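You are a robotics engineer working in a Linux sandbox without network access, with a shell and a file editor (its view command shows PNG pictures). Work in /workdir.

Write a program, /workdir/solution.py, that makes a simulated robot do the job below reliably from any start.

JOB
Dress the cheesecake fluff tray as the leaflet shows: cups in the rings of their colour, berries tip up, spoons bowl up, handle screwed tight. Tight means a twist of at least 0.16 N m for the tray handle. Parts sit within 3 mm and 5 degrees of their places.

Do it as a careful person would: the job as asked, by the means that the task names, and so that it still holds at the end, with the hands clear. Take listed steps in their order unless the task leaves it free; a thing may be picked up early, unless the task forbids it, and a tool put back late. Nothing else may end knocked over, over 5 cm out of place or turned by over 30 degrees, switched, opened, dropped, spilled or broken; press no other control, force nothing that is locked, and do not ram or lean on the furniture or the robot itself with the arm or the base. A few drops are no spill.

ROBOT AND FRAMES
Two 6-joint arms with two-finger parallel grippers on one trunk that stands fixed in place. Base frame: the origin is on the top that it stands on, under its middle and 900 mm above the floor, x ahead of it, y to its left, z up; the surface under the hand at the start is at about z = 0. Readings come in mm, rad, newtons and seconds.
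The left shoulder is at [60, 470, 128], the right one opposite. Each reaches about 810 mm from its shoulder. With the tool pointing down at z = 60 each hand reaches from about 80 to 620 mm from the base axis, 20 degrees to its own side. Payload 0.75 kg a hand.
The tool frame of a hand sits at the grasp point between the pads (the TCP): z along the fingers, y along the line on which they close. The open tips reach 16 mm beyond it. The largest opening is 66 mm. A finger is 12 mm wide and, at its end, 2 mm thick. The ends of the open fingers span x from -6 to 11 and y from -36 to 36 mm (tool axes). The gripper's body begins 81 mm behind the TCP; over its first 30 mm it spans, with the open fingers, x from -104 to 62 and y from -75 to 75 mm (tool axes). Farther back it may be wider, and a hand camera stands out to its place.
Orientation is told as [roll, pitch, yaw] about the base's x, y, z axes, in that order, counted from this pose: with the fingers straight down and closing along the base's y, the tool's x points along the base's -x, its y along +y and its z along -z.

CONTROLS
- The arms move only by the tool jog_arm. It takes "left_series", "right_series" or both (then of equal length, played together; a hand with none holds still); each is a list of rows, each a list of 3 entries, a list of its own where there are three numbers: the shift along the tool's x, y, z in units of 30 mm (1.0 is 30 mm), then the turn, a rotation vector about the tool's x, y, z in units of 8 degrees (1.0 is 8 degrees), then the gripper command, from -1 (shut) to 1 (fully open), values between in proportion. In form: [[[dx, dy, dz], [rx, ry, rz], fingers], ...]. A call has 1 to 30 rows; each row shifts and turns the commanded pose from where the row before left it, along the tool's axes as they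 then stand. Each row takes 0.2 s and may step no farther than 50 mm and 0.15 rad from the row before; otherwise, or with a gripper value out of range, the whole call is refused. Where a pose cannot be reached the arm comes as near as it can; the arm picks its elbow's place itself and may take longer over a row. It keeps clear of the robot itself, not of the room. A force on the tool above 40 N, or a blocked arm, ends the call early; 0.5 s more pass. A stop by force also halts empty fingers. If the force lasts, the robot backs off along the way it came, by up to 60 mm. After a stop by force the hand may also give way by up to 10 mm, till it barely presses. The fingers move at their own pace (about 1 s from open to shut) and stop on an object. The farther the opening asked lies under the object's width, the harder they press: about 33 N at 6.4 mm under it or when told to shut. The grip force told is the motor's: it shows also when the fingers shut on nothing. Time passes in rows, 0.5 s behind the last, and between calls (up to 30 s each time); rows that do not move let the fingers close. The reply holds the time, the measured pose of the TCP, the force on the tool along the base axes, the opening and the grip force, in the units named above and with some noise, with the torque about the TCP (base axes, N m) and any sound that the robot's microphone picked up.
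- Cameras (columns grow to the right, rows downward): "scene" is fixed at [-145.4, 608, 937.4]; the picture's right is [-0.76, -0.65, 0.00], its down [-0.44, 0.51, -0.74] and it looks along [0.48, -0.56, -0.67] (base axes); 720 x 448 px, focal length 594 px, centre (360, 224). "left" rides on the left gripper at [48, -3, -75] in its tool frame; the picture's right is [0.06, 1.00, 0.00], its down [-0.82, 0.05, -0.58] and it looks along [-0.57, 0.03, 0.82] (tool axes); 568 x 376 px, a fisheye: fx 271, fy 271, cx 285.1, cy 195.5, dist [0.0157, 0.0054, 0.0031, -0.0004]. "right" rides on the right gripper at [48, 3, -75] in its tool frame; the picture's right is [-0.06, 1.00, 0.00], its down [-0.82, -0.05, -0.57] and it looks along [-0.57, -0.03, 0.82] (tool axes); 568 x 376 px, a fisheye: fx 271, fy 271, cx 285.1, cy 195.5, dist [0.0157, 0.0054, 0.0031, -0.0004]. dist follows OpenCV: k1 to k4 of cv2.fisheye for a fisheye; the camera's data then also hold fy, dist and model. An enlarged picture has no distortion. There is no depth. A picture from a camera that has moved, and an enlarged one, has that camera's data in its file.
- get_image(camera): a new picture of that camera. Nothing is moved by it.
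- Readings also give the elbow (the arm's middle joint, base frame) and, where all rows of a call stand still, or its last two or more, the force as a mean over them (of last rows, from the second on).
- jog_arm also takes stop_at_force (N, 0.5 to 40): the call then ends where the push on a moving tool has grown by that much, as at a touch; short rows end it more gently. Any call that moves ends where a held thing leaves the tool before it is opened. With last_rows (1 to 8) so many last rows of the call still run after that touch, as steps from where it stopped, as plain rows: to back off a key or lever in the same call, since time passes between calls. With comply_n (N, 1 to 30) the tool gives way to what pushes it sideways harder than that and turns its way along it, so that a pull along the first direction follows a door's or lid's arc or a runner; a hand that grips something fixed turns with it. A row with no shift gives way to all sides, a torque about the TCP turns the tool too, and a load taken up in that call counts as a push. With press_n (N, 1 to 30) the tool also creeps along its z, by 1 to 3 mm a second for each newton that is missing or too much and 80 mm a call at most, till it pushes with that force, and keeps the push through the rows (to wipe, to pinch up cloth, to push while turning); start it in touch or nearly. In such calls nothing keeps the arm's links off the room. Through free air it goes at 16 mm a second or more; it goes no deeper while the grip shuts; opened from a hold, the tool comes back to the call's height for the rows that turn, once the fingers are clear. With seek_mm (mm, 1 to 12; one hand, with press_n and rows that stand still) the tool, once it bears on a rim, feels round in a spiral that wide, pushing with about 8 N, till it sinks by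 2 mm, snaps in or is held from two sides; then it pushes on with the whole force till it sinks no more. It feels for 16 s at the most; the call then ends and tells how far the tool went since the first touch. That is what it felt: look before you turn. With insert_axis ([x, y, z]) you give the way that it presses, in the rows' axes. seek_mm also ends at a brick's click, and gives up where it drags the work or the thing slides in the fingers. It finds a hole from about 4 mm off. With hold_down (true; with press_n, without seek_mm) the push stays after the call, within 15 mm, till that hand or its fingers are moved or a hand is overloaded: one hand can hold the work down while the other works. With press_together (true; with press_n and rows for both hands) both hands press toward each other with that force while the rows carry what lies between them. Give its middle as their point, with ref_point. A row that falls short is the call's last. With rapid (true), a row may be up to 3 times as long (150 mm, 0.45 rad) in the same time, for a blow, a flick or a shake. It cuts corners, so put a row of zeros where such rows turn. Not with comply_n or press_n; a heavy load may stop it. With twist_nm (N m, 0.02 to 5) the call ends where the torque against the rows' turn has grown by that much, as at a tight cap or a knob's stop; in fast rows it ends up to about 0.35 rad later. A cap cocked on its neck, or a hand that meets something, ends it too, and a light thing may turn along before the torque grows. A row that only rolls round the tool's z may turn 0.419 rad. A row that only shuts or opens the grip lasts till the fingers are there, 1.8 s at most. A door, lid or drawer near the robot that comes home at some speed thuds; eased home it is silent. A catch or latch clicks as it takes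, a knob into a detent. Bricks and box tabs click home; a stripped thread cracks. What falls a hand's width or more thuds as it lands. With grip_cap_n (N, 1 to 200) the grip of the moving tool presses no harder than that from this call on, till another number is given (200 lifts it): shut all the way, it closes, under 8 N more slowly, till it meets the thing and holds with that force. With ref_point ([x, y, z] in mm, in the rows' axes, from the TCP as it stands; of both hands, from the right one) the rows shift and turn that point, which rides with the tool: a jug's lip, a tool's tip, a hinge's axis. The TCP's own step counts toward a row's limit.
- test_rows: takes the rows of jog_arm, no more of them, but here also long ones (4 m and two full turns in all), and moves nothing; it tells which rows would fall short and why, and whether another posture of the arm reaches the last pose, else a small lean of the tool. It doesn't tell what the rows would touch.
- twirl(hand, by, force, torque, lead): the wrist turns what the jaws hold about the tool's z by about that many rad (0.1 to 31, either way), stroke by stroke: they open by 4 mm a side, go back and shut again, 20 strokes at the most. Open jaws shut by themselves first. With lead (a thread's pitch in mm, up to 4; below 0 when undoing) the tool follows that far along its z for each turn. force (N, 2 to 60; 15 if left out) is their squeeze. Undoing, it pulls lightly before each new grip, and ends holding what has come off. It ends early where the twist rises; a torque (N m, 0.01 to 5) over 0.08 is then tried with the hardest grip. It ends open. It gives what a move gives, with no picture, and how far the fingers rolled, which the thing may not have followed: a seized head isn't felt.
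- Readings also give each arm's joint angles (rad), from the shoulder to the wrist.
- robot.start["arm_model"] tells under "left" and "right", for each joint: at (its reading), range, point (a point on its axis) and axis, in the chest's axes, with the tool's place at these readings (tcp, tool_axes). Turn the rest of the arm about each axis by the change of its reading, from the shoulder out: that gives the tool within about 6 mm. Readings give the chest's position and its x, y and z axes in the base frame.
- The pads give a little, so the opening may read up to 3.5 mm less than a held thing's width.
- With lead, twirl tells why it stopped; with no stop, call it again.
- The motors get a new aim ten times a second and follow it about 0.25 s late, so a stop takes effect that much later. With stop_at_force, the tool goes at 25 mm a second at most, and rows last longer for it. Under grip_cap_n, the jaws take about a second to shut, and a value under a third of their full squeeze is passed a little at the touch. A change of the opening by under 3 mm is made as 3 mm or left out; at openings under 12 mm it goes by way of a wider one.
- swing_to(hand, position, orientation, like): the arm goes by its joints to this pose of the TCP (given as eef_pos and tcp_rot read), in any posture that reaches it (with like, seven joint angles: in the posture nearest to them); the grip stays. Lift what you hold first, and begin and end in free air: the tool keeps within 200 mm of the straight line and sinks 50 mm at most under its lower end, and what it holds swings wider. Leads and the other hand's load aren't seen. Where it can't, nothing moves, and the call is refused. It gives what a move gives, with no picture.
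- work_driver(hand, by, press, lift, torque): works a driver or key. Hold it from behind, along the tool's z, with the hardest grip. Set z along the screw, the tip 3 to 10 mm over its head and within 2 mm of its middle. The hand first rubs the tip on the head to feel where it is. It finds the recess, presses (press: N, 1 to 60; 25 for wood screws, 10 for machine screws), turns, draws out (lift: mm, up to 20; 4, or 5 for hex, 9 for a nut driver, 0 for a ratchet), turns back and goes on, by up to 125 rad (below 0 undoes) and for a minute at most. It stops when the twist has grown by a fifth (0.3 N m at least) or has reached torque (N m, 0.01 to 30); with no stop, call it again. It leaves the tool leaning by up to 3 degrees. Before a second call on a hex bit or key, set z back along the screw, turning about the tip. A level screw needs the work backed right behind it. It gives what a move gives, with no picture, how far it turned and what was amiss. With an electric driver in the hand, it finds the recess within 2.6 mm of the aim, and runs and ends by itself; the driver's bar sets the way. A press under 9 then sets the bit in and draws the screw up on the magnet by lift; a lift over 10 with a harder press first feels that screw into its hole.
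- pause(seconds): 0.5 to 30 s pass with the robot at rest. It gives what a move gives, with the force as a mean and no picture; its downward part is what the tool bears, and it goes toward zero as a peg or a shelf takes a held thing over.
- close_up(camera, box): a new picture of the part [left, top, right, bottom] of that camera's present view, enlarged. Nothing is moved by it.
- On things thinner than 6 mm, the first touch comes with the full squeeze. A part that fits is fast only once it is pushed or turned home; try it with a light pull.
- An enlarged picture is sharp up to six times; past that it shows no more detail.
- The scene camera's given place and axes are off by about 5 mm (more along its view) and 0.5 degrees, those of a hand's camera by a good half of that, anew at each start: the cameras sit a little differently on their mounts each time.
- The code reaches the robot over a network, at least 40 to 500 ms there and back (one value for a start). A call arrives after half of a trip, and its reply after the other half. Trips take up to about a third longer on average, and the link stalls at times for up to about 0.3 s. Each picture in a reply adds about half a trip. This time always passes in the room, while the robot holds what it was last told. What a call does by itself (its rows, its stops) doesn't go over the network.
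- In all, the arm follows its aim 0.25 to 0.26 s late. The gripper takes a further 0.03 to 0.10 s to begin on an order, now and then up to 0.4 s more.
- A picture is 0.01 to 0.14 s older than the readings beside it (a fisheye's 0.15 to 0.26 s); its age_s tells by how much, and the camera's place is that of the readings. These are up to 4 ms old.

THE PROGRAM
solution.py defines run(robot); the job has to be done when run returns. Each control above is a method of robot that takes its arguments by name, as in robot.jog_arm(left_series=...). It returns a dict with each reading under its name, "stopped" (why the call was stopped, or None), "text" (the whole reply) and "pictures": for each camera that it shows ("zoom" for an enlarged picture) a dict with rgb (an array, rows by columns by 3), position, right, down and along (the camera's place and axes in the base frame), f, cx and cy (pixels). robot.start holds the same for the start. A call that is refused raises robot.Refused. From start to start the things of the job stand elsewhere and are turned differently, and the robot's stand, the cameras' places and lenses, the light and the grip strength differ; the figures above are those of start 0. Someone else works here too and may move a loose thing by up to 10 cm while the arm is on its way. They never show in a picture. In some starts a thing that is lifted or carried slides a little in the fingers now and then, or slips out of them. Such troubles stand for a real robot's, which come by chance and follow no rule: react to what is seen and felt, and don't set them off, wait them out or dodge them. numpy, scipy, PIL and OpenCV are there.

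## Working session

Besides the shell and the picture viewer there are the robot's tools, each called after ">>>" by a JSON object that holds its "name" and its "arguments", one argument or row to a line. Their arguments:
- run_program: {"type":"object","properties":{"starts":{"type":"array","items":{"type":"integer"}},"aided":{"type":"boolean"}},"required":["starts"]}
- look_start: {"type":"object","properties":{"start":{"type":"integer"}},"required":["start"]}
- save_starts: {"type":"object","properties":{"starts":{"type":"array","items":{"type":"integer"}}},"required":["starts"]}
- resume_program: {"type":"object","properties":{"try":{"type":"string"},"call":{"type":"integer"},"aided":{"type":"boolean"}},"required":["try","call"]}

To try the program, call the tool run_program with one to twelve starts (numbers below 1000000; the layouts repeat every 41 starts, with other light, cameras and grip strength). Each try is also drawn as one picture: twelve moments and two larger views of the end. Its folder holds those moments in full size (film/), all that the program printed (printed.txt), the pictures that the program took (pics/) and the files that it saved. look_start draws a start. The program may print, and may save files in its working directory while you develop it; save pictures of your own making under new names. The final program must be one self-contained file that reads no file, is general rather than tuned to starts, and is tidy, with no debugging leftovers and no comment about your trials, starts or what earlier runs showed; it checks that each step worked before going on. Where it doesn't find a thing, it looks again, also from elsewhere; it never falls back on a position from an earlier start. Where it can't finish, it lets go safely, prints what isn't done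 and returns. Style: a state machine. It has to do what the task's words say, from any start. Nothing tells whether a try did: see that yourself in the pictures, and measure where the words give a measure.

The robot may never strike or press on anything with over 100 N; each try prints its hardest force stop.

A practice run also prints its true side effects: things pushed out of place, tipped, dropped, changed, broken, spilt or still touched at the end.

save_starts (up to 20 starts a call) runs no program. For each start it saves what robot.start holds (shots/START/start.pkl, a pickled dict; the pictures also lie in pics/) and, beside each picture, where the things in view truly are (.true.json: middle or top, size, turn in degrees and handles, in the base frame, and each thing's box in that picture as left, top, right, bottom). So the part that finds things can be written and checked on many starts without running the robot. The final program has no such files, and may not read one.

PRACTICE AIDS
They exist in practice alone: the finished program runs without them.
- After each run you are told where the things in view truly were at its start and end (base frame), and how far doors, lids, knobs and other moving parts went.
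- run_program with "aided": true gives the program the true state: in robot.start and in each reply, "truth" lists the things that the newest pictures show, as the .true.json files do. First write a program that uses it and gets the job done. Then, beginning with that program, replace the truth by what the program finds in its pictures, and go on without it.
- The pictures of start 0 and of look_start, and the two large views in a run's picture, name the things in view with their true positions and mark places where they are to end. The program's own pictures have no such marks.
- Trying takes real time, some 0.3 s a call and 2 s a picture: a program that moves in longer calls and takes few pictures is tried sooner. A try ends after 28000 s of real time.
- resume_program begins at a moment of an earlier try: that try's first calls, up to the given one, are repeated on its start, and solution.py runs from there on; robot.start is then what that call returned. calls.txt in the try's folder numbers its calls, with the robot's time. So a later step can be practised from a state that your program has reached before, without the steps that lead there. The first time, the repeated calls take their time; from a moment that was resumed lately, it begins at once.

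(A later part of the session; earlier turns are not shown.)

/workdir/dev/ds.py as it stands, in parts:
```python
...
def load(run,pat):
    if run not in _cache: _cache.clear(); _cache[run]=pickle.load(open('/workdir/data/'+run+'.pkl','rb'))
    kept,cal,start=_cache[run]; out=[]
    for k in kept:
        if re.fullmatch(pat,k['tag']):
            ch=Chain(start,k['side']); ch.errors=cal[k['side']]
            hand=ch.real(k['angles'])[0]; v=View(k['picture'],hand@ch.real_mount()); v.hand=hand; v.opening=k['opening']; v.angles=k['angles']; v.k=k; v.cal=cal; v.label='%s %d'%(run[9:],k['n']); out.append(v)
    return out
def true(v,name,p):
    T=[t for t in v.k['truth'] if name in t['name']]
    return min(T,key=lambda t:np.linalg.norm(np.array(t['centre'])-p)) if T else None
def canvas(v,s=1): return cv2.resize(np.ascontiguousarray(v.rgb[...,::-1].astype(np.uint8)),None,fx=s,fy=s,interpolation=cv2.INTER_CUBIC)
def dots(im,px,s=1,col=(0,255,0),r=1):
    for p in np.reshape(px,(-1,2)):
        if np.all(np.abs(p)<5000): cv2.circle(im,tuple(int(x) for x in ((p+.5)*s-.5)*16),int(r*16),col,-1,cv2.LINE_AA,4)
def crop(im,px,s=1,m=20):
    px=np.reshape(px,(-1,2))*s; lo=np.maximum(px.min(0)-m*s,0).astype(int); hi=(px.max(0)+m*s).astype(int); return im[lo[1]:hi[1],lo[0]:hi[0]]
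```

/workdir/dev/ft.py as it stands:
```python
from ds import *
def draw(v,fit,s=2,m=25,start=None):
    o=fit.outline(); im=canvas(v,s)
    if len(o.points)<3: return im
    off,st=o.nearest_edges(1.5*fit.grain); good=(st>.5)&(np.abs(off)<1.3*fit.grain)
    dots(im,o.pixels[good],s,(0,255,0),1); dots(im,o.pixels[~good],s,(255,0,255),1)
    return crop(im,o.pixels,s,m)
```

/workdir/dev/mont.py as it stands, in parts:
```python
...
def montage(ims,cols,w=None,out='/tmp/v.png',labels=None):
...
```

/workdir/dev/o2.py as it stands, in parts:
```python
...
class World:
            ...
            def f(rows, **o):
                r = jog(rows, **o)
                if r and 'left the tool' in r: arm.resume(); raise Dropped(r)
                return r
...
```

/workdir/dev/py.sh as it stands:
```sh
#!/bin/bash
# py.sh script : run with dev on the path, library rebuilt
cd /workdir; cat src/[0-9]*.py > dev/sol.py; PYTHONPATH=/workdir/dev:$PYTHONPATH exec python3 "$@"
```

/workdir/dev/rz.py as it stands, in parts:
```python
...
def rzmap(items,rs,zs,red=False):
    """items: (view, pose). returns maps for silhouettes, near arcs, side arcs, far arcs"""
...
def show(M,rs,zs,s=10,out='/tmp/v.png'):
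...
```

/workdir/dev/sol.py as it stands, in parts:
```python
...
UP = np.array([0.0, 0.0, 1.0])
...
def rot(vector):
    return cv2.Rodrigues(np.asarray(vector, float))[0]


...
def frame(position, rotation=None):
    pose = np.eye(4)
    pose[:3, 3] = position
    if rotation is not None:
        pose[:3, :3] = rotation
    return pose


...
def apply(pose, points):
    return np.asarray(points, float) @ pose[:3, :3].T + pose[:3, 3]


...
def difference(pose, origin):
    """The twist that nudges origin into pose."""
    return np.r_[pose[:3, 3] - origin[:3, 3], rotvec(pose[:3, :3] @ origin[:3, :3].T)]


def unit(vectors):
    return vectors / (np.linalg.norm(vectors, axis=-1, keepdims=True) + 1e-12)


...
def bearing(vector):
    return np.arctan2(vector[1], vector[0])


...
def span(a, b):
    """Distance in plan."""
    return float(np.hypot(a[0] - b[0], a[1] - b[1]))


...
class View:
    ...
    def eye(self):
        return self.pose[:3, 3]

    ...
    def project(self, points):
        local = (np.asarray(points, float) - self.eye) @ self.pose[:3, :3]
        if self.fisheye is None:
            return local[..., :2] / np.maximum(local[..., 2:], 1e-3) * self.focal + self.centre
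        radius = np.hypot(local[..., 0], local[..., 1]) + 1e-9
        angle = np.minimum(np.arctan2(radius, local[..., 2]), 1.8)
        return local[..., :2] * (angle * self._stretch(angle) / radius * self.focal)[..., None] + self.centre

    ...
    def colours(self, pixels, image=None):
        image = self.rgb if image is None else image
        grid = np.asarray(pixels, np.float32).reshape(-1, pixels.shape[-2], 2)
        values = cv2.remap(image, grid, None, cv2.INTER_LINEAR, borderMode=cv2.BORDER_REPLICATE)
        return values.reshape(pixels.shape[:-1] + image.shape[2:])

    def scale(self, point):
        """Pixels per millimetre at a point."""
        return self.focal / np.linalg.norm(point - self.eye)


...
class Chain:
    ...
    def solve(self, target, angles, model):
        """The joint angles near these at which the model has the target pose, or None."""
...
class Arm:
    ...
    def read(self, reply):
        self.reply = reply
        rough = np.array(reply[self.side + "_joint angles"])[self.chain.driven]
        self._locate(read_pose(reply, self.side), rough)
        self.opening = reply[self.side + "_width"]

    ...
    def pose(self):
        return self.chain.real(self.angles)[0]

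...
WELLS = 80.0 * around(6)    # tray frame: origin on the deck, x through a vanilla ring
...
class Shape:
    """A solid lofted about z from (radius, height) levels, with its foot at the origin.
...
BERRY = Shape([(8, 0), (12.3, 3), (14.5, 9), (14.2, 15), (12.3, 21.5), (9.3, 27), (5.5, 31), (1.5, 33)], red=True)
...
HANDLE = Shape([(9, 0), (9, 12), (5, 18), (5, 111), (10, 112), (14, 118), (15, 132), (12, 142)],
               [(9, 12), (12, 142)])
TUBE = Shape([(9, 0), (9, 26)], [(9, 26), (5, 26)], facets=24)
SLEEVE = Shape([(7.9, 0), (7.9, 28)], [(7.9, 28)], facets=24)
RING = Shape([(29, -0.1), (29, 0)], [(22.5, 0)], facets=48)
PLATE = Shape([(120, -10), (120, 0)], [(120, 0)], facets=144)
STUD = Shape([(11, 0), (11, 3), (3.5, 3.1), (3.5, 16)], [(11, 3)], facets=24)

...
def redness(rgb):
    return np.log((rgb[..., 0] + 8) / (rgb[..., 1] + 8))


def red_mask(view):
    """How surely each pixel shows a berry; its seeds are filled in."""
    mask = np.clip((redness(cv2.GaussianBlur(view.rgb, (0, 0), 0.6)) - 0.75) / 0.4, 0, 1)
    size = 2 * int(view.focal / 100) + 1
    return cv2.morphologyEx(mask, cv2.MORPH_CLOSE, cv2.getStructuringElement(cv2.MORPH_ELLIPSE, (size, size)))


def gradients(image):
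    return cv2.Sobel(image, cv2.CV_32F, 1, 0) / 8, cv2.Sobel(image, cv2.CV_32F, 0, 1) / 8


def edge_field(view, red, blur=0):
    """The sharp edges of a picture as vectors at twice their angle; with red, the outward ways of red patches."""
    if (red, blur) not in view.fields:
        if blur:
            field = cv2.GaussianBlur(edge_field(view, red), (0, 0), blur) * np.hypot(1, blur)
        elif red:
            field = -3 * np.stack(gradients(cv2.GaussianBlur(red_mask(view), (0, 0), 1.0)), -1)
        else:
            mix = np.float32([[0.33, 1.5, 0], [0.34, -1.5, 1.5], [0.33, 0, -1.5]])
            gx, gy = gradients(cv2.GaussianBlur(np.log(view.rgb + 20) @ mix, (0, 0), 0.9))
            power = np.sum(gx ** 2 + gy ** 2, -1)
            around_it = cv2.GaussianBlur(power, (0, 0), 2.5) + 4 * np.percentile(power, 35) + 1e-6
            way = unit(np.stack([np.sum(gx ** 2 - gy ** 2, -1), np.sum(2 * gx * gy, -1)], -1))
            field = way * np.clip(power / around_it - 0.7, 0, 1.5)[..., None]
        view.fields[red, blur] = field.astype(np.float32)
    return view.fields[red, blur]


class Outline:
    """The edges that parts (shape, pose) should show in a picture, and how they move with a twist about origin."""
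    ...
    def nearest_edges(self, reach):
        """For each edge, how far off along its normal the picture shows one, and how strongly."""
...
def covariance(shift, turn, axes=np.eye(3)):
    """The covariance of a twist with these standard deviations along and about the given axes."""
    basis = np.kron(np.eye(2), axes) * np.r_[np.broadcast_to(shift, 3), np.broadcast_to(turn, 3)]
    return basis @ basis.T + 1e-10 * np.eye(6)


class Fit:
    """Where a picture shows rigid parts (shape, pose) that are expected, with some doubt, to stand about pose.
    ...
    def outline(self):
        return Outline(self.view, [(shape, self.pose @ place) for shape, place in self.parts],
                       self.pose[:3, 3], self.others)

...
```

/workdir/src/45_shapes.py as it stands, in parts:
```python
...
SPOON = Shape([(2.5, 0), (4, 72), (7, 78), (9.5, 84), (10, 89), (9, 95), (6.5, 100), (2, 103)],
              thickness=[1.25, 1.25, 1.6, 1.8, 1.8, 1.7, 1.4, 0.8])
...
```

```bash
cd /workdir && cat > /tmp/a.py <<'E'
from rz import *
B=[];T=[];S=[];H=[];W=[];U=[]
for run in ('019_start8','019_start9','019_start4'):
  for v in load(run,'berry hover'):
    t=true(v,'berry',v.k['at']+UP*16)
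    p=frame(v.k['at']); f=Fit(v,[(BERRY,p)],p,covariance([2,2,1],[.01,.01,0])); B.append((v,f.pose)); print('%.2f'%f.score,difference(f.pose,p)[:3],end=' ')
  print()
  for v in load(run,'spoon side|spoon hover'):
    p=frame(v.k['at']); f=Fit(v,[(TUBE,p)],p,covariance([1.5,1.5,1.5],[.005,.005,0])); T.append((v,f.pose)); print('%.2f'%f.score,difference(f.pose,p)[:3],end=' ')
  print()
  for v in load(run,'spoon low|spoon left'):
    p=frame(v.k['at']-UP*28); f=Fit(v,[(SLEEVE,p)],p,covariance([1.5,1.5,1.5],[.005,.005,0])); S.append((v,f.pose)); print('%.2f'%f.score,difference(f.pose,p)[:3],end=' ')
  print()
  for v in load(run,'handle hover'):
    p=frame(v.k['at']); f=Fit(v,[(HANDLE,p)],p,covariance([1.5,1.5,1.5],[.005,.005,0])); H.append((v,f.pose)); print('H %.2f'%f.score,difference(f.pose,p)[:3],end=' ')
  for v in load(run,'survey'):
    for w in WELLS: W.append((v,v.cal['tray']@frame(w)))
    U.append((v,v.cal['tray']))
  print()
ims=[]
for it,rs,zs,red in ((B,np.arange(0,18,.25),np.arange(-4,38,.25),True),(T,np.arange(2,12,.2),np.arange(-4,32,.2),False),(S,np.arange(2,12,.2),np.arange(-4,32,.2),False)):
    show(rzmap(it,rs,zs,red),rs,zs,11); im=cv2.imread('/tmp/v.png'); ims.append(np.pad(im,((0,470-im.shape[0]),(0,10),(0,0))))
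top=np.hstack(ims); ims=[]
for it,rs,zs,red in ((W,np.arange(18,32,.25),np.arange(-14,6,.25),False),(U,np.arange(1,14,.25),np.arange(-4,20,.25),False)):
    show(rzmap(it,rs,zs,red),rs,zs,13); im=cv2.imread('/tmp/v.png'); ims.append(np.pad(im,((0,320-im.shape[0]),(0,10),(0,0))))
b=np.hstack(ims); cv2.imwrite('/tmp/v.png',np.vstack([top,np.pad(b,((0,0),(0,top.shape[1]-b.shape[1]),(0,0)))]))
rs,zs=np.arange(2,18,.25),np.arange(-16,150,.25); show(rzmap(H,rs,zs),rs,zs,7,out='/tmp/v2.png')
E
bash dev/py.sh /tmp/a.py
```

```text
0.42 [ 2.  -0.4 -0.1] 0.42 [ 2.7  0.2 -0. ] 0.34 [1.5 1.4 0.2] 0.36 [ 1.9 -3.1  0.3] 0.39 [-1.8  1.8 -0. ] 0.41 [-2.1  2.  -0.3] 
0.53 [-0.9 -0.5  2.1] 0.43 [-0.3 -1.5  2.2] 0.62 [-1.3 -0.8  2.3] 0.55 [-0.5 -1.1  2.1] 0.63 [-1.3 -1.1  2.7] 0.44 [-0.1  0.   0.7] 0.66 [-1.7 -1.   2.7] 0.54 [-0.6 -1.4  1.8] 0.58 [-1.3 -1.1  2.5] 0.41 [-0.5 -1.1  1.5] 0.55 [-1.1 -1.1  2. ] 0.51 [-0.6 -1.4  2. ] 
0.53 [-0.2  2.8 -2.1] 0.24 [-0.4  0.6 -0.4] 0.41 [-0.4  1.9 -2. ] 0.24 [1.5 0.6 1.1] 0.74 [-0.3 -1.5  2.1] 0.73 [ 0.3  2.3 -2.2] 0.79 [-0.1 -1.9  0.9] 0.67 [-0.2 -2.   0.6] 0.74 [-0.4 -1.4  1.3] 0.67 [-0.4 -0.7 -0. ] 0.62 [-0.   1.3 -3.1] 0.60 [-0.2 -1.6 -0.4] 
H 0.77 [ 0.6  0.3 -1.3] 
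0.43 [ 2.3  0.1 -0.1] 0.45 [ 2.4  0.7 -0.1] 0.37 [1.3 1.6 0.1] 0.36 [ 1.2 -2.4  0.3] 0.35 [-2.   1.3 -0.2] 0.40 [-2.1  0.9 -0.4] 
0.59 [-0.9 -1.7  1.1] 0.59 [-0.1 -2.5  1.1] 0.63 [-0.9 -1.7  0.7] 0.57 [-0.2 -1.6  1.1] 0.61 [-0.9 -1.7  1.5] 0.49 [-0.1 -1.6  1. ] 0.62 [-1.8 -2.1  1.3] 0.54 [-0.4 -1.5  1.3] 0.59 [-0.8 -2.   2.1] 0.42 [-0.4 -0.2  0. ] 0.61 [-0.5 -1.6  1.9] 0.50 [-0.3 -1.4  1.5] 
0.62 [-0.   2.6 -1.3] 0.29 [-0.6  0.6 -0. ] 0.47 [-0.1  1.5 -1.4] 0.25 [3.8 0.2 1.7] 0.64 [-0.3 -1.5  1.7] 0.73 [-0.2  0.5 -0.8] 0.84 [-0.2 -2.   1.7] 0.67 [-0.6 -1.8  0.8] 0.77 [-0.  -2.1  1.2] 0.70 [-0.  -0.1 -1.6] 0.58 [ 0.3  1.7 -3.5] 0.62 [ 0.3  2.4 -2.9] 
H 0.77 [-0.  -0.6 -0.9] 
0.46 [ 1.4  0.2 -0.2] 0.50 [ 1.5  0.5 -0.5] 0.40 [ 1.   1.2 -0.1] 0.43 [ 0.6 -1.8  0. ] 0.40 [-1.2  0.9 -0.7] 0.47 [-1.6  0.4 -1.1] 
0.65 [-0.8 -1.8  2.2] 0.63 [ 0.1 -2.   1.5] 0.70 [-1.  -2.   2.2] 0.58 [-0.2 -1.7  0.9] 0.70 [-0.8 -2.1  2.2] 0.55 [ 0.2 -1.3  0.9] 0.70 [-1.5 -2.3  2.7] 0.60 [ 0.  -1.3  1.1] 0.61 [-0.9 -1.7  2.1] 0.53 [ 0.  -0.4  0.6] 0.60 [-0.8 -1.5  1.7] 0.55 [ 0.  -2.   1.6] 
0.64 [-1.4  2.  -1.8] 0.20 [-1.7 -0.6  0.2] 0.75 [-1.4  1.5 -1.6] 0.66 [-1.5 -1.3  0.7] 0.72 [-1.  -0.2 -0.1] 0.69 [-1.1 -1.5  0.5] 0.76 [-1.4  0.1 -0.7] 0.66 [-1.2 -0.1 -0.3] 0.72 [-0.5  0.7 -1.1] 0.78 [-0.6 -1.8  0.5] 0.69 [-0.8  0.8 -1.3] 0.67 [-0.4  0.3 -1. ] 
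H 0.81 [-0.3 -0.9  0.1] 
```

View /tmp/v.png

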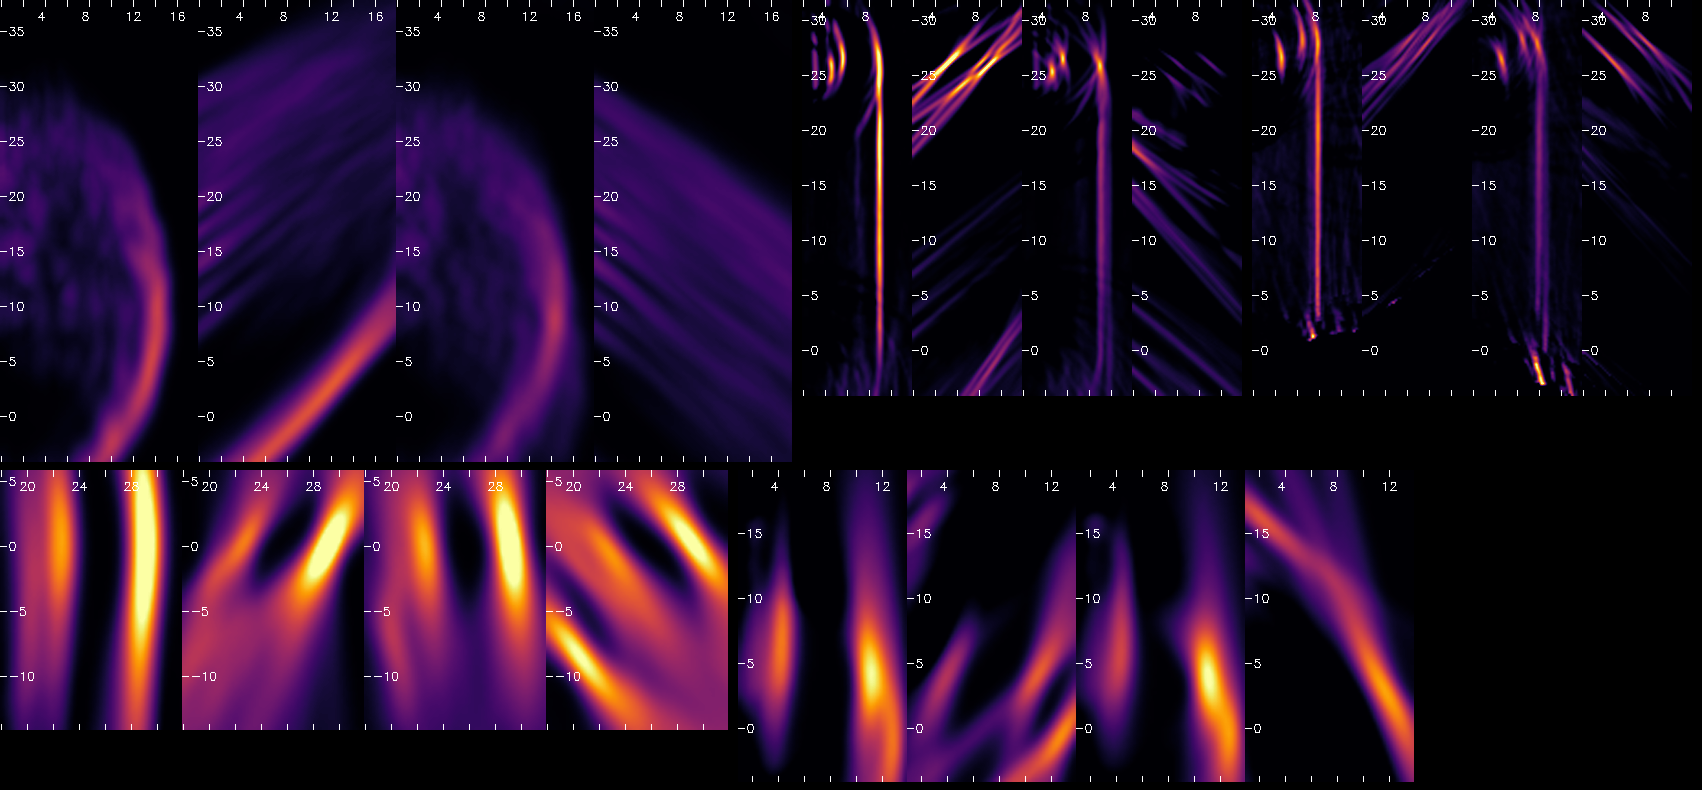

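View /tmp/v2.png

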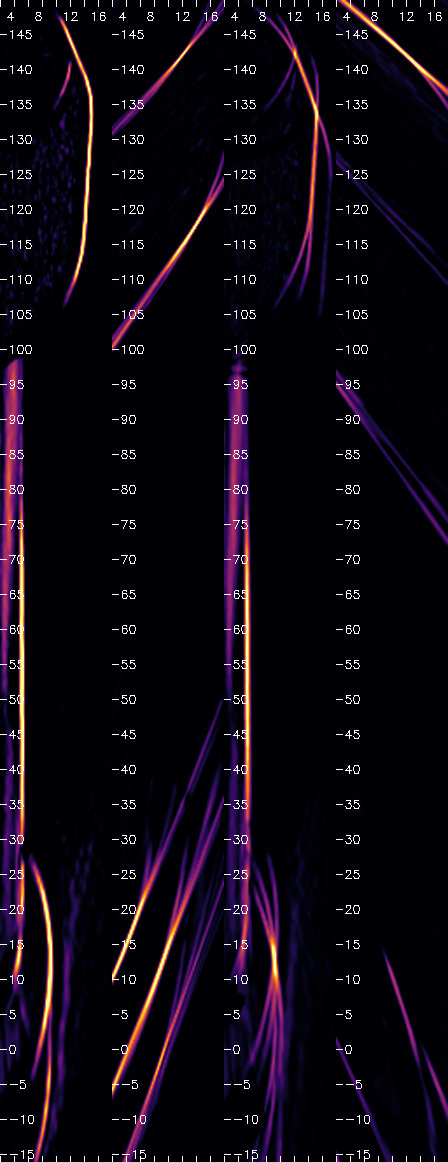

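```bash
cd /workdir && cat > /tmp/a.py <<'E'
from ft import *
out=[]
for run,tag,idx in (('019_start8','berry hover',(0,3,5)),('019_start9','berry lifted',(0,3)),('019_start4','berry over',(1,2)),('019_start9','berry left',(0,3))):
  for i in idx:
    v=load(run,tag)[i]
    p=v.hand@v.k['held'] if 'held' in v.k else frame(v.k['at'])
    o=Outline(v,[(BERRY,p)],p[:3,3]); im=canvas(v,4); dots(im,o.pixels,4)
    r=redness(cv2.GaussianBlur(v.rgb,(0,0),.6)); m=cv2.applyColorMap(cv2.resize(np.clip(r*128,0,255).astype(np.uint8),None,fx=4,fy=4,interpolation=cv2.INTER_CUBIC),cv2.COLORMAP_JET)
    out+=[cv2.resize(crop(x,o.pixels,4,14),(280,320)) for x in (im,m)]
    t=true(v,'berry',p[:3,3]+UP*16); print(t and (t['centre'],t['size'],t['yaw'],t['tilt']),p[:3,3])
montage(out,6,280)
E
bash dev/py.sh /tmp/a.py
```

```text
([345.0, -211.0, 81.0], [30.0, 28.0, 33.0], -90.0, 0) [ 345.  -210.5   64. ]
([345.0, -334.0, 81.0], [30.0, 28.0, 33.0], 50.0, 0) [ 283. -272.   64.]
([255.0, -49.0, 150.0], [30.0, 28.0, 33.0], 74.0, 0) [ 283. -334.   64.]
([343.0, -210.0, 108.0], [30.0, 28.0, 33.0], -90.0, 0) [ 344.4 -210.2   93.7]
([345.0, -333.0, 81.0], [30.0, 28.0, 33.0], 50.0, 0) [ 281.7 -273.5   94. ]
([325.0, 70.0, 150.0], [30.0, 28.0, 33.0], -11.0, 0) [255.9  29.4 164.4]
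([396.0, 28.0, 179.0], [30.0, 28.0, 33.0], 1.0, 0) [394.6  28.3 163.3]
([326.0, 70.0, 150.0], [30.0, 28.0, 33.0], -12.0, 0) [325.   70.  133.5]
([394.0, -49.0, 107.0], [56.0, 56.0, 67.0], -104.0, 0) [394.3 -50.  133.5]
```

View /tmp/v.png

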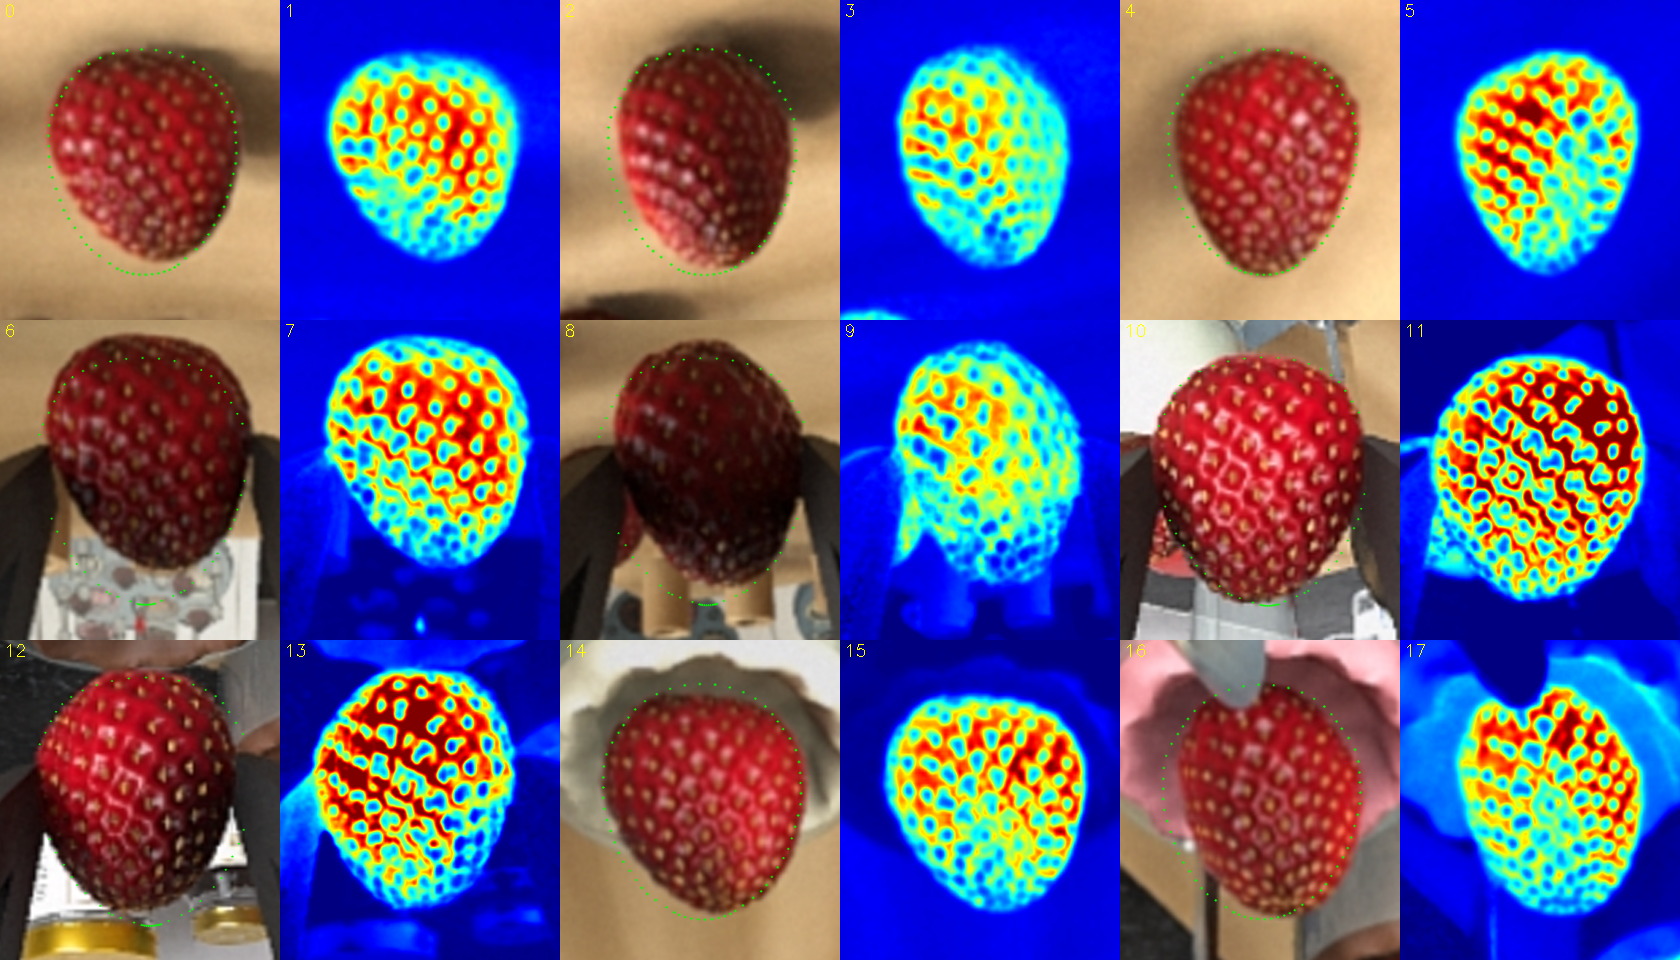

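```bash
cd /workdir && python3 - <<'E'
p='/workdir/src/45_shapes.py'; s=open(p).read()
a=s.index('def red_mask'); b=s.index('def gradients')
s=s[:a]+'''def red_mask(view):
    """How surely each pixel shows a berry; its seeds are filled in."""
    mask = np.clip((redness(cv2.GaussianBlur(view.rgb, (0, 0), 0.6)) - 0.35) / 0.6, 0, 1)
    size = 2 * int(view.focal / 100) + 1
    return cv2.morphologyEx(mask, cv2.MORPH_CLOSE, cv2.getStructuringElement(cv2.MORPH_ELLIPSE, (size, size)))


'''+s[b:]
s=s.replace("field = -3 * np.stack(gradients(cv2.GaussianBlur(red_mask(view), (0, 0), 1.0)), -1)","field = -4 * np.stack(gradients(cv2.GaussianBlur(red_mask(view), (0, 0), 1.0)), -1)")
s=s.replace("TUBE = Shape([(9, 0), (9, 26)], [(9, 26), (5, 26)], facets=24)","TUBE = Shape([(9, 0), (9, 27), (8.4, 28)], [(8.4, 28), (5.6, 28), (4.5, 27)], facets=24)")
s=s.replace("SLEEVE = Shape([(7.9, 0), (7.9, 28)], [(7.9, 28)], facets=24)","SLEEVE = Shape([(7.9, 0), (7.9, 28)], [(7.9, 28), (6.5, 28), (4.6, 26.5)], facets=24)")
s=s.replace("[(22.5, 0)]","[(22.6, 0)]").replace("STUD = Shape([(11, 0), (11, 3), (3.5, 3.1), (3.5, 16)], [(11, 3)], facets=24)","STUD = Shape([(11.1, 0), (11.1, 3.5), (4, 3.6), (4, 16)], [(11.1, 3.5)], facets=24)")
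open(p,'w').write(s)
E
cat > /tmp/a.py <<'E'
from rz import *
import sol
items=[]
for run in ('019_start8','019_start9','019_start4'):
  V=load(run,'berry hover|over|overz')
  dy=V[0].cal['tray'][1,3]+10
  B=[np.array([x,y+dy,64]) for x,y in [(345,-210.5),(283,-210),(345,-272),(283,-272),(345,-334),(283,-334)]]
  for v in V:
    if v.k['side']=='left': continue
    for b in B:
        if v.k['tag']=='berry hover' and span(b,v.k['at'])>1: continue
        if Outline(v,[(BERRY,frame(b))],b).shown>.95: items.append((v,b,v.k['tag']))
zs=np.array([0,3,9,15,21.5,27,31,32.5]); r=np.array([8,12.3,14.5,14.2,12.3,9.3,5.5,1.5])
for it in range(5):
    S=Shape(np.c_[r,zs],red=True); A=[];Y=[];E={}
    for v,b,tag in items:
        p=frame(b); f=Fit(v,[(S,p)],p,covariance([2,2,.3],[.001,.001,0])); o=f.outline(); off,st=o.nearest_edges(3*f.grain)
        E.setdefault(tag,[]).append(np.r_[rot(-UP*bearing(b-v.eye))@difference(f.pose,p)[:3],f.score])
        if tag=='over': continue
        loc=o.points-f.pose[:3,3]; g=np.sum(o.across[:,:2]*unit(loc[:,:2]),1); w=np.sqrt(st*o.lengths/v.scale(b))/v.scale(b)
        A.append(np.stack([np.interp(loc[:,2],zs,e) for e in np.eye(len(zs))],1)*(g*w)[:,None]); Y.append(off*w)
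    A=np.vstack(A);Y=np.concatenate(Y); r=np.maximum(r+np.linalg.solve(A.T@A+20*np.eye(len(zs)),A.T@Y),.5)
    print(r,{k:(np.mean(e,0).round(2).tolist(),np.std(e,0).round(2).tolist()[:2]) for k,e in E.items()})
for run in ('019_start8','019_start9','019_start4'):
  for v in load(run,'spoon side|spoon hover'):
    p=frame(v.k['at']); f=Fit(v,[(TUBE,p)],p,covariance([1.5,1.5,1.5],[.005,.005,0])); print('%.2f'%f.score,difference(f.pose,p)[:3],end=' ')
  print()
  for v in load(run,'spoon low|spoon left'):
    p=frame(v.k['at']-UP*28); f=Fit(v,[(SLEEVE,p)],p,covariance([1.5,1.5,1.5],[.005,.005,0])); print('%.2f'%f.score,difference(f.pose,p)[:3],end=' ')
  print()
E
bash dev/py.sh /tmp/a.py
```

```text
[ 8.  12.  13.6 13.6 11.4  7.7  2.9  1.5] {'over': ([-0.12, 0.0, -0.01, 0.69], [0.5, 0.47]), 'overz': ([-0.52, 1.11, -0.05, 0.58], [0.84, 0.49]), 'berry hover': ([0.26, 0.43, -0.13, 0.57], [0.66, 0.7])}
[ 8.  11.8 13.4 13.3 11.5  7.4  2.7  0.6] {'over': ([-0.67, -0.08, -0.01, 0.86], [0.54, 0.61]), 'overz': ([-0.29, 0.78, -0.0, 0.7], [0.68, 0.39]), 'berry hover': ([-0.27, 0.37, -0.1, 0.74], [0.67, 0.47])}
[ 8.  11.6 13.4 13.2 11.5  7.4  2.6  0.5] {'over': ([-0.72, -0.09, -0.01, 0.89], [0.54, 0.63]), 'overz': ([-0.2, 0.77, 0.0, 0.7], [0.62, 0.42]), 'berry hover': ([-0.44, 0.34, -0.06, 0.76], [0.67, 0.51])}
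[ 8.  11.5 13.5 13.2 11.5  7.4  2.5  0.5] {'over': ([-0.69, -0.09, -0.01, 0.9], [0.53, 0.64]), 'overz': ([-0.17, 0.75, 0.0, 0.69], [0.61, 0.43]), 'berry hover': ([-0.55, 0.35, -0.05, 0.77], [0.68, 0.52])}
[ 8.  11.4 13.5 13.1 11.6  7.5  2.5  0.5] {'over': ([-0.67, -0.09, -0.01, 0.9], [0.52, 0.64]), 'overz': ([-0.16, 0.73, 0.01, 0.69], [0.63, 0.44]), 'berry hover': ([-0.66, 0.36, -0.05, 0.77], [0.69, 0.52])}
0.53 [-1.5 -0.9  1.5] 0.52 [-0.4 -1.7  0.8] 0.62 [-1.8 -1.1  1.7] 0.50 [-0.6 -2.8  1.5] 0.62 [-1.7 -1.5  2. ] 0.42 [-0.2  0.2 -0.8] 0.68 [-2.1 -1.3  2. ] 0.44 [-0.6 -1.2  0.2] 0.59 [-1.6 -1.3  1.5] 0.43 [-0.5 -0.3 -0.3] 0.60 [-1.4 -1.3  1.1] 0.47 [-0.6 -0.3 -0.1] 
0.48 [-0.2  2.4 -1.7] 0.21 [-0.4  0.6 -0.3] 0.37 [-0.4  2.  -2.1] 0.19 [1.5 0.7 1.1] 0.73 [-0.1  0.2  0.6] 0.56 [ 0.2  1.  -0.7] 0.68 [-0.   0.1 -0.9] 0.64 [-0.   0.1 -0.6] 0.68 [-0.3 -0.2  0.2] 0.69 [-0.3  0.2 -0.5] 0.55 [-0.5 -1.4  0.6] 0.60 [-0.   0.1 -1. ] 
0.60 [-2.2 -2.5  1.3] 0.63 [-0.1 -2.7 -0.2] 0.61 [-1.  -1.7 -0.2] 0.53 [-0.2 -2.6  0.1] 0.57 [-1.1 -1.8  0.6] 0.48 [-0.1 -1.9 -0.2] 0.59 [-1.8 -2.1  0.2] 0.52 [-0.3 -3.2  0.8] 0.65 [-1.4 -2.5  1.6] 0.40 [-0.4 -1.7 -0.4] 0.62 [-1.  -1.9  1.1] 0.55 [-0.4 -2.6  0.7] 
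0.57 [-0.2  1.5 -0.1] 0.25 [-0.7  0.4  0.1] 0.41 [-0.1  1.  -1. ] 0.19 [3.8 0.3 1.7] 0.59 [-0.3 -0.9  1.5] 0.55 [-0.2  0.2 -0.4] 0.66 [-0.2  0.3 -0.5] 0.62 [-0.5 -0.1 -0.1] 0.67 [ 0.3 -0.1 -0.7] 0.76 [-0.1 -0.4 -0.4] 0.60 [-0.2 -0.7  0.2] 0.54 [ 0.4  3.4 -3.5] 
0.65 [-0.5 -1.6  0.9] 0.75 [ 0.1 -1.5 -0.2] 0.68 [-0.6 -1.8  0.7] 0.57 [-0.2 -2.4 -0.1] 0.67 [-0.4 -1.9  0.8] 0.54 [ 0.2 -1.7 -0.3] 0.69 [-0.9 -1.9  0.9] 0.54 [ 0.1 -2.5  0.3] 0.66 [-1.5 -2.2  1.6] 0.52 [ 0.1 -2.4  0.5] 0.63 [-1.3 -1.9  1.2] 0.56 [ 0.  -2.8  0.5] 
0.59 [-1.4  1.6 -1.4] 0.17 [-1.7 -0.5  0.2] 0.68 [-1.4  0.6 -0.7] 0.67 [-1.4 -0.4  0.2] 0.71 [-1.1 -1.   0.6] 0.68 [-1.  -1.1  0.8] 0.74 [-1.4 -0.4 -0.2] 0.65 [-1.2  0.2 -0.4] 0.70 [-0.6  0.1 -0.5] 0.71 [-0.6 -0.9  0. ] 0.71 [-0.8  0.2 -0.7] 0.69 [-0.5 -0.  -0.7] 
```

```bash
cd /workdir && sed -i 's/^BERRY = .*/BERRY = Shape([(8, 0), (11.8, 3), (13.5, 9), (13.2, 15), (11.5, 21.5), (7.7, 27), (3.5, 31), (0.8, 32.3)], red=True)/' src/45_shapes.py && cat > /tmp/a.py <<'E'
from ft import *
out=[];lab=[]
for run in ('019_start8','019_start9'):
  for tag in ('spoon side','spoon hover','spoon lifted','spoon low','spoon left'):
    R=[]
    for i,v in enumerate(load(run,tag)):
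        if 'held' in v.k: p=v.hand@v.k['held']; D=covariance([.5,1,3],[.03,.005,.005]); oth=[]
        elif tag=='spoon left': p=frame(v.k['at']-UP*27.5); D=covariance([1.5,1.5,1],[.06,.06,0]); oth=[(SLEEVE,frame(v.k['at']-UP*28))]
        else: p=frame(v.k['at']); D=covariance([1.5,1.5,1],[.02,.02,0]); oth=[(TUBE,p)]
        f=Fit(v,[(SPOON,p)],p,D,oth); t=true(v,'spoon',p[:3,3]+UP*51)
        mid=apply(f.pose,[0,0,51.5]); e=mid-t['centre'] if t else None
        R.append('%.2f %s %s'%(f.score,e if t and np.linalg.norm(e)<12 else '-',(difference(f.pose,p)[3:5]*57)))
        if run[-1]=='8' and i in (1,4):
            im=canvas(v,1); o=f.outline(); dots(im,o.pixels,1,(0,255,0),.8)
            if oth: g=Fit(v,oth,oth[0][1],covariance(1.5,[.005,.005,0])); dots(im,g.outline().pixels,1,(255,255,0),.8)
            out.append(im); lab.append(tag)
    print(tag,' | '.join(R))
montage(out[:4]+out[6:],4,430,labels=lab[:4]+lab[6:])
E
bash dev/py.sh /tmp/a.py
```

```text
spoon side 0.53 [-1.3  1.  -0.5] [-2.6 -1.3] | 0.46 [-0.6  1.4 -1.1] [-2.7 -1.3] | 0.48 [ 1.9  2.5 -1.3] [-1.9  0.4] | 0.54 [-1.   1.1 -0.7] [-2.6 -1.5] | 0.42 [ 1.5  2.3 -1. ] [-1.8 -0.2] | 0.40 [ 0.9  1.6 -0.7] [-1.4 -0.2]
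spoon hover 0.53 [0.2 2.5 0.1] [-1.  -0.9] | 0.52 [ 0.1  3.7 -0.5] [-1.6 -0.7] | 0.54 [ 0.3  3.2 -0. ] [-1.3 -1. ] | 0.56 [-0.1  4.  -0.9] [-1.7 -0.5] | 0.53 [-0.4 -0.6 -0.4] [ 0.4 -1.1] | 0.66 [-0.5  1.1 -0.7] [-0.5 -0.5]
spoon lifted 0.74 [-0.6 -2.2  2.2] [0.7 0.5] | 0.83 [-0.2 -2.   0.9] [0.2 0.2] | 0.56 [-0.4 -0.9  0.3] [-0.6  0.1] | 0.62 [-0.1 -0.4  0.3] [-0.7 -0.1] | 0.92 [-0.8 -3.   0.9] [0.7 0.1] | 0.74 [-0.8 -1.9  0.4] [ 0.6 -0.4]
spoon low 0.75 [-0.2 -0.9  0.7] [-0.5  0.2] | 0.72 [-0.  -0.7  0.4] [-1.4 -0. ] | 0.85 [-0.4 -2.1  1.9] [0.5 0.3] | 0.92 [-0.3 -1.8  1. ] [-0.7 -0. ] | 0.86 [-0.5  0.2  0.3] [-1.   0.2] | 0.79 [-0.8 -0.4 -0. ] [-1.5 -0.2]
spoon left 0.62 [0.  3.6 0.6] [-2.9 -0.5] | 0.65 [-0.3  2.3  0.8] [-2.9 -0.5] | 0.65 [-0.2  0.6 -0. ] [-1.1 -0.4] | 0.66 [ 0.1 -1.6 -0.1] [ 0.4 -0.6] | 0.69 [-0.   5.6 -0.2] [-6.1 -0.4] | 0.62 [-0.3 -3.9  0.1] [ 2.9 -0.4]
spoon side 0.44 [-0.2  0.5 -1.5] [-2.5 -1.3] | 0.44 [ 1.9  1.5 -2.6] [-1.5  0. ] | 0.43 [-0.7  0.3 -0.7] [-2.4 -1.7] | 0.40 [ 0.3  0.8 -1.4] [-0.8 -0.5] | 0.49 [ 1.8  1.2 -1.2] [-1.7 -0.2] | 0.49 [ 1.7  1.6 -1.7] [-2.6 -0.7]
spoon hover 0.60 [0.4 2.5 1. ] [-0.9 -0.8] | 0.62 [0.2 3.  1.4] [-1.  -0.9] | 0.58 [0.4 2.6 0.4] [-1. -1.] | 0.60 [ 0.1  3.6 -0.8] [-1.4 -0.6] | 0.60 [ 0.1  4.  -0.7] [-1.7 -0.4] | 0.68 [-0.1  0.7  0. ] [-0.2 -0.5]
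spoon lifted 0.71 [0.4 3.9 0.9] [-1.4  0.3] | 0.68 [0.1 1.6 0.8] [-0.5  0.2] | 0.70 [-1.   0.8  2. ] [ 0.7 -0. ] | 0.76 [-0.5  1.4  0.6] [ 0.1 -0.3] | 0.77 [0.1 0.6 1.5] [0.4 0.3] | 0.78 [-0.7  1.7  1.2] [0.  0.1]
spoon low 0.76 [-0.4  2.3  4. ] [-0.1  0.6] | 0.71 [-0.   2.3  2.8] [-0.6  0.2] | 0.79 [-0.4  0.4  1.2] [1.6 0.7] | 0.90 [0.2 0.5 3.7] [0.7 0.3] | 0.84 [ 0.1  0.8 -1.8] [-0.6  0.3] | 0.79 [-0.3  1.2  1.4] [0.6 0.5]
spoon left 0.71 [-0.6  7.1 -0.9] [-7.6 -0.1] | 0.53 [-0.4  8.8 -0.4] [-8.9  0.4] | 0.73 [-0.8 -1.2  0. ] [-0.2 -0.3] | 0.75 [-0.9 -2.9  0.5] [ 2.4 -3.3] | 0.75 [-0.1  6.2  0.2] [-5.6 -0.2] | 0.68 [0.3 4.  0. ] [-4.5 -0.1]
```

View /tmp/v.png

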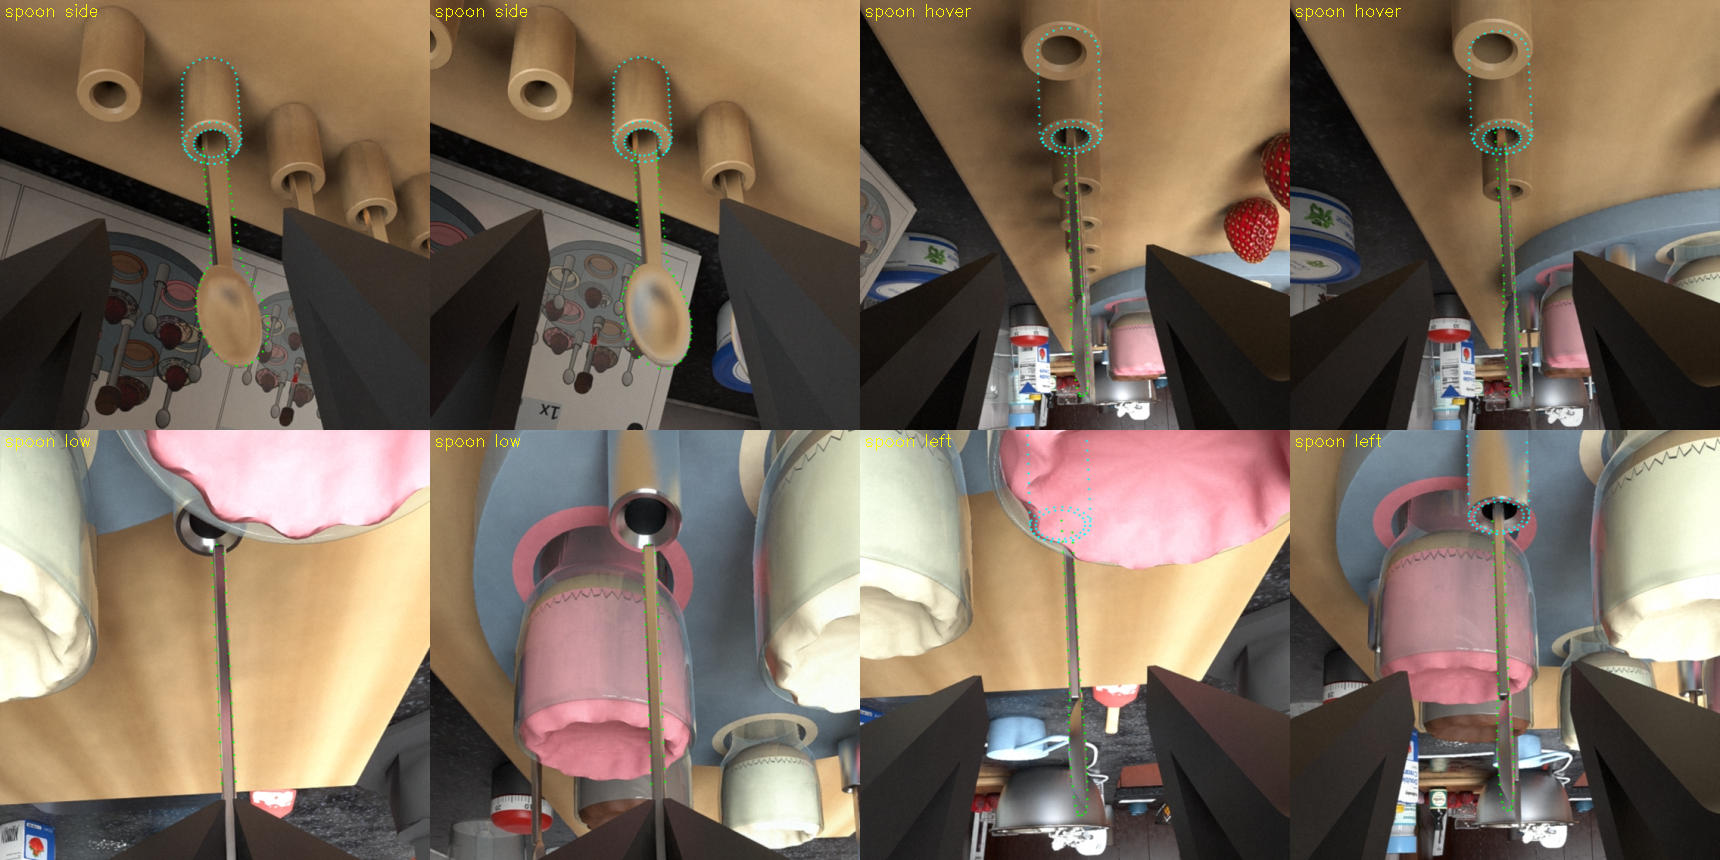

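```bash
cd /workdir && cat > /tmp/a.py <<'E'
from rz import *
out=[]
def rect(v,o,a,b,ra,rb,s):
    A,B=np.meshgrid(np.arange(*ra,1/s),np.arange(rb[1],rb[0],-1/s)); im=v.colours(v.project(o+A[...,None]*a+B[...,None]*b))[...,::-1]; im=np.clip(im*1.25,0,255).astype(np.uint8).copy()
    for t in range(int(np.ceil(ra[0]/5)*5),ra[1],5): x=int((t-ra[0])*s); im[::6,x]=(0,255,0) if t else (0,0,255)
    for t in range(int(np.ceil(rb[0]/10)*10),rb[1],10): y=int((rb[1]-t)*s); im[y,::6]=(0,255,0); cv2.putText(im,str(t),(0,y),0,.4,(0,255,255))
    return im
tops=[]
for run in ('019_start8','019_start4'):
  V=load(run,'spoon side')
  for i in (0,2,4):
    v=V[i]; out.append(rect(v,v.k['at'],np.array([0,1,0]),UP,(-15,15),(20,108),8))
  V=load(run,'spoon side|spoon hover')
  for i in (4,5,9): v=V[i]; tops.append(rect(v,v.k['at']+UP*27,np.array([0,1,0]),np.array([1,0,0]),(-15,15),(-15,15),8))
cv2.imwrite('/tmp/v.png',np.vstack([np.hstack(out),np.hstack(tops)]))
import json; print([t for t in json.load(open('shots/8/pics/000_scene.true.json')) if 'spoon' in t['name']][:2])
E
bash dev/py.sh /tmp/a.py
```

```text
Traceback (most recent call last):
  File "/tmp/a.py", line 12, in <module>
    v=V[i]; out.append(rect(v,v.k['at'],np.array([0,1,0]),UP,(-15,15),(20,108),8))
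                       ~~~~^^^^^^^^^^^^^^^^^^^^^^^^^^^^^^^^^^^^^^^^^^^^^^^^^^^^^^
  File "/tmp/a.py", line 6, in rect
    for t in range(int(np.ceil(rb[0]/10)*10),rb[1],10): y=int((rb[1]-t)*s); im[y,::6]=(0,255,0); cv2.putText(im,str(t),(0,y),0,.4,(0,255,255))
                                                                            ~~^^^^^^^
IndexError: index 704 is out of bounds for axis 0 with size 704
```

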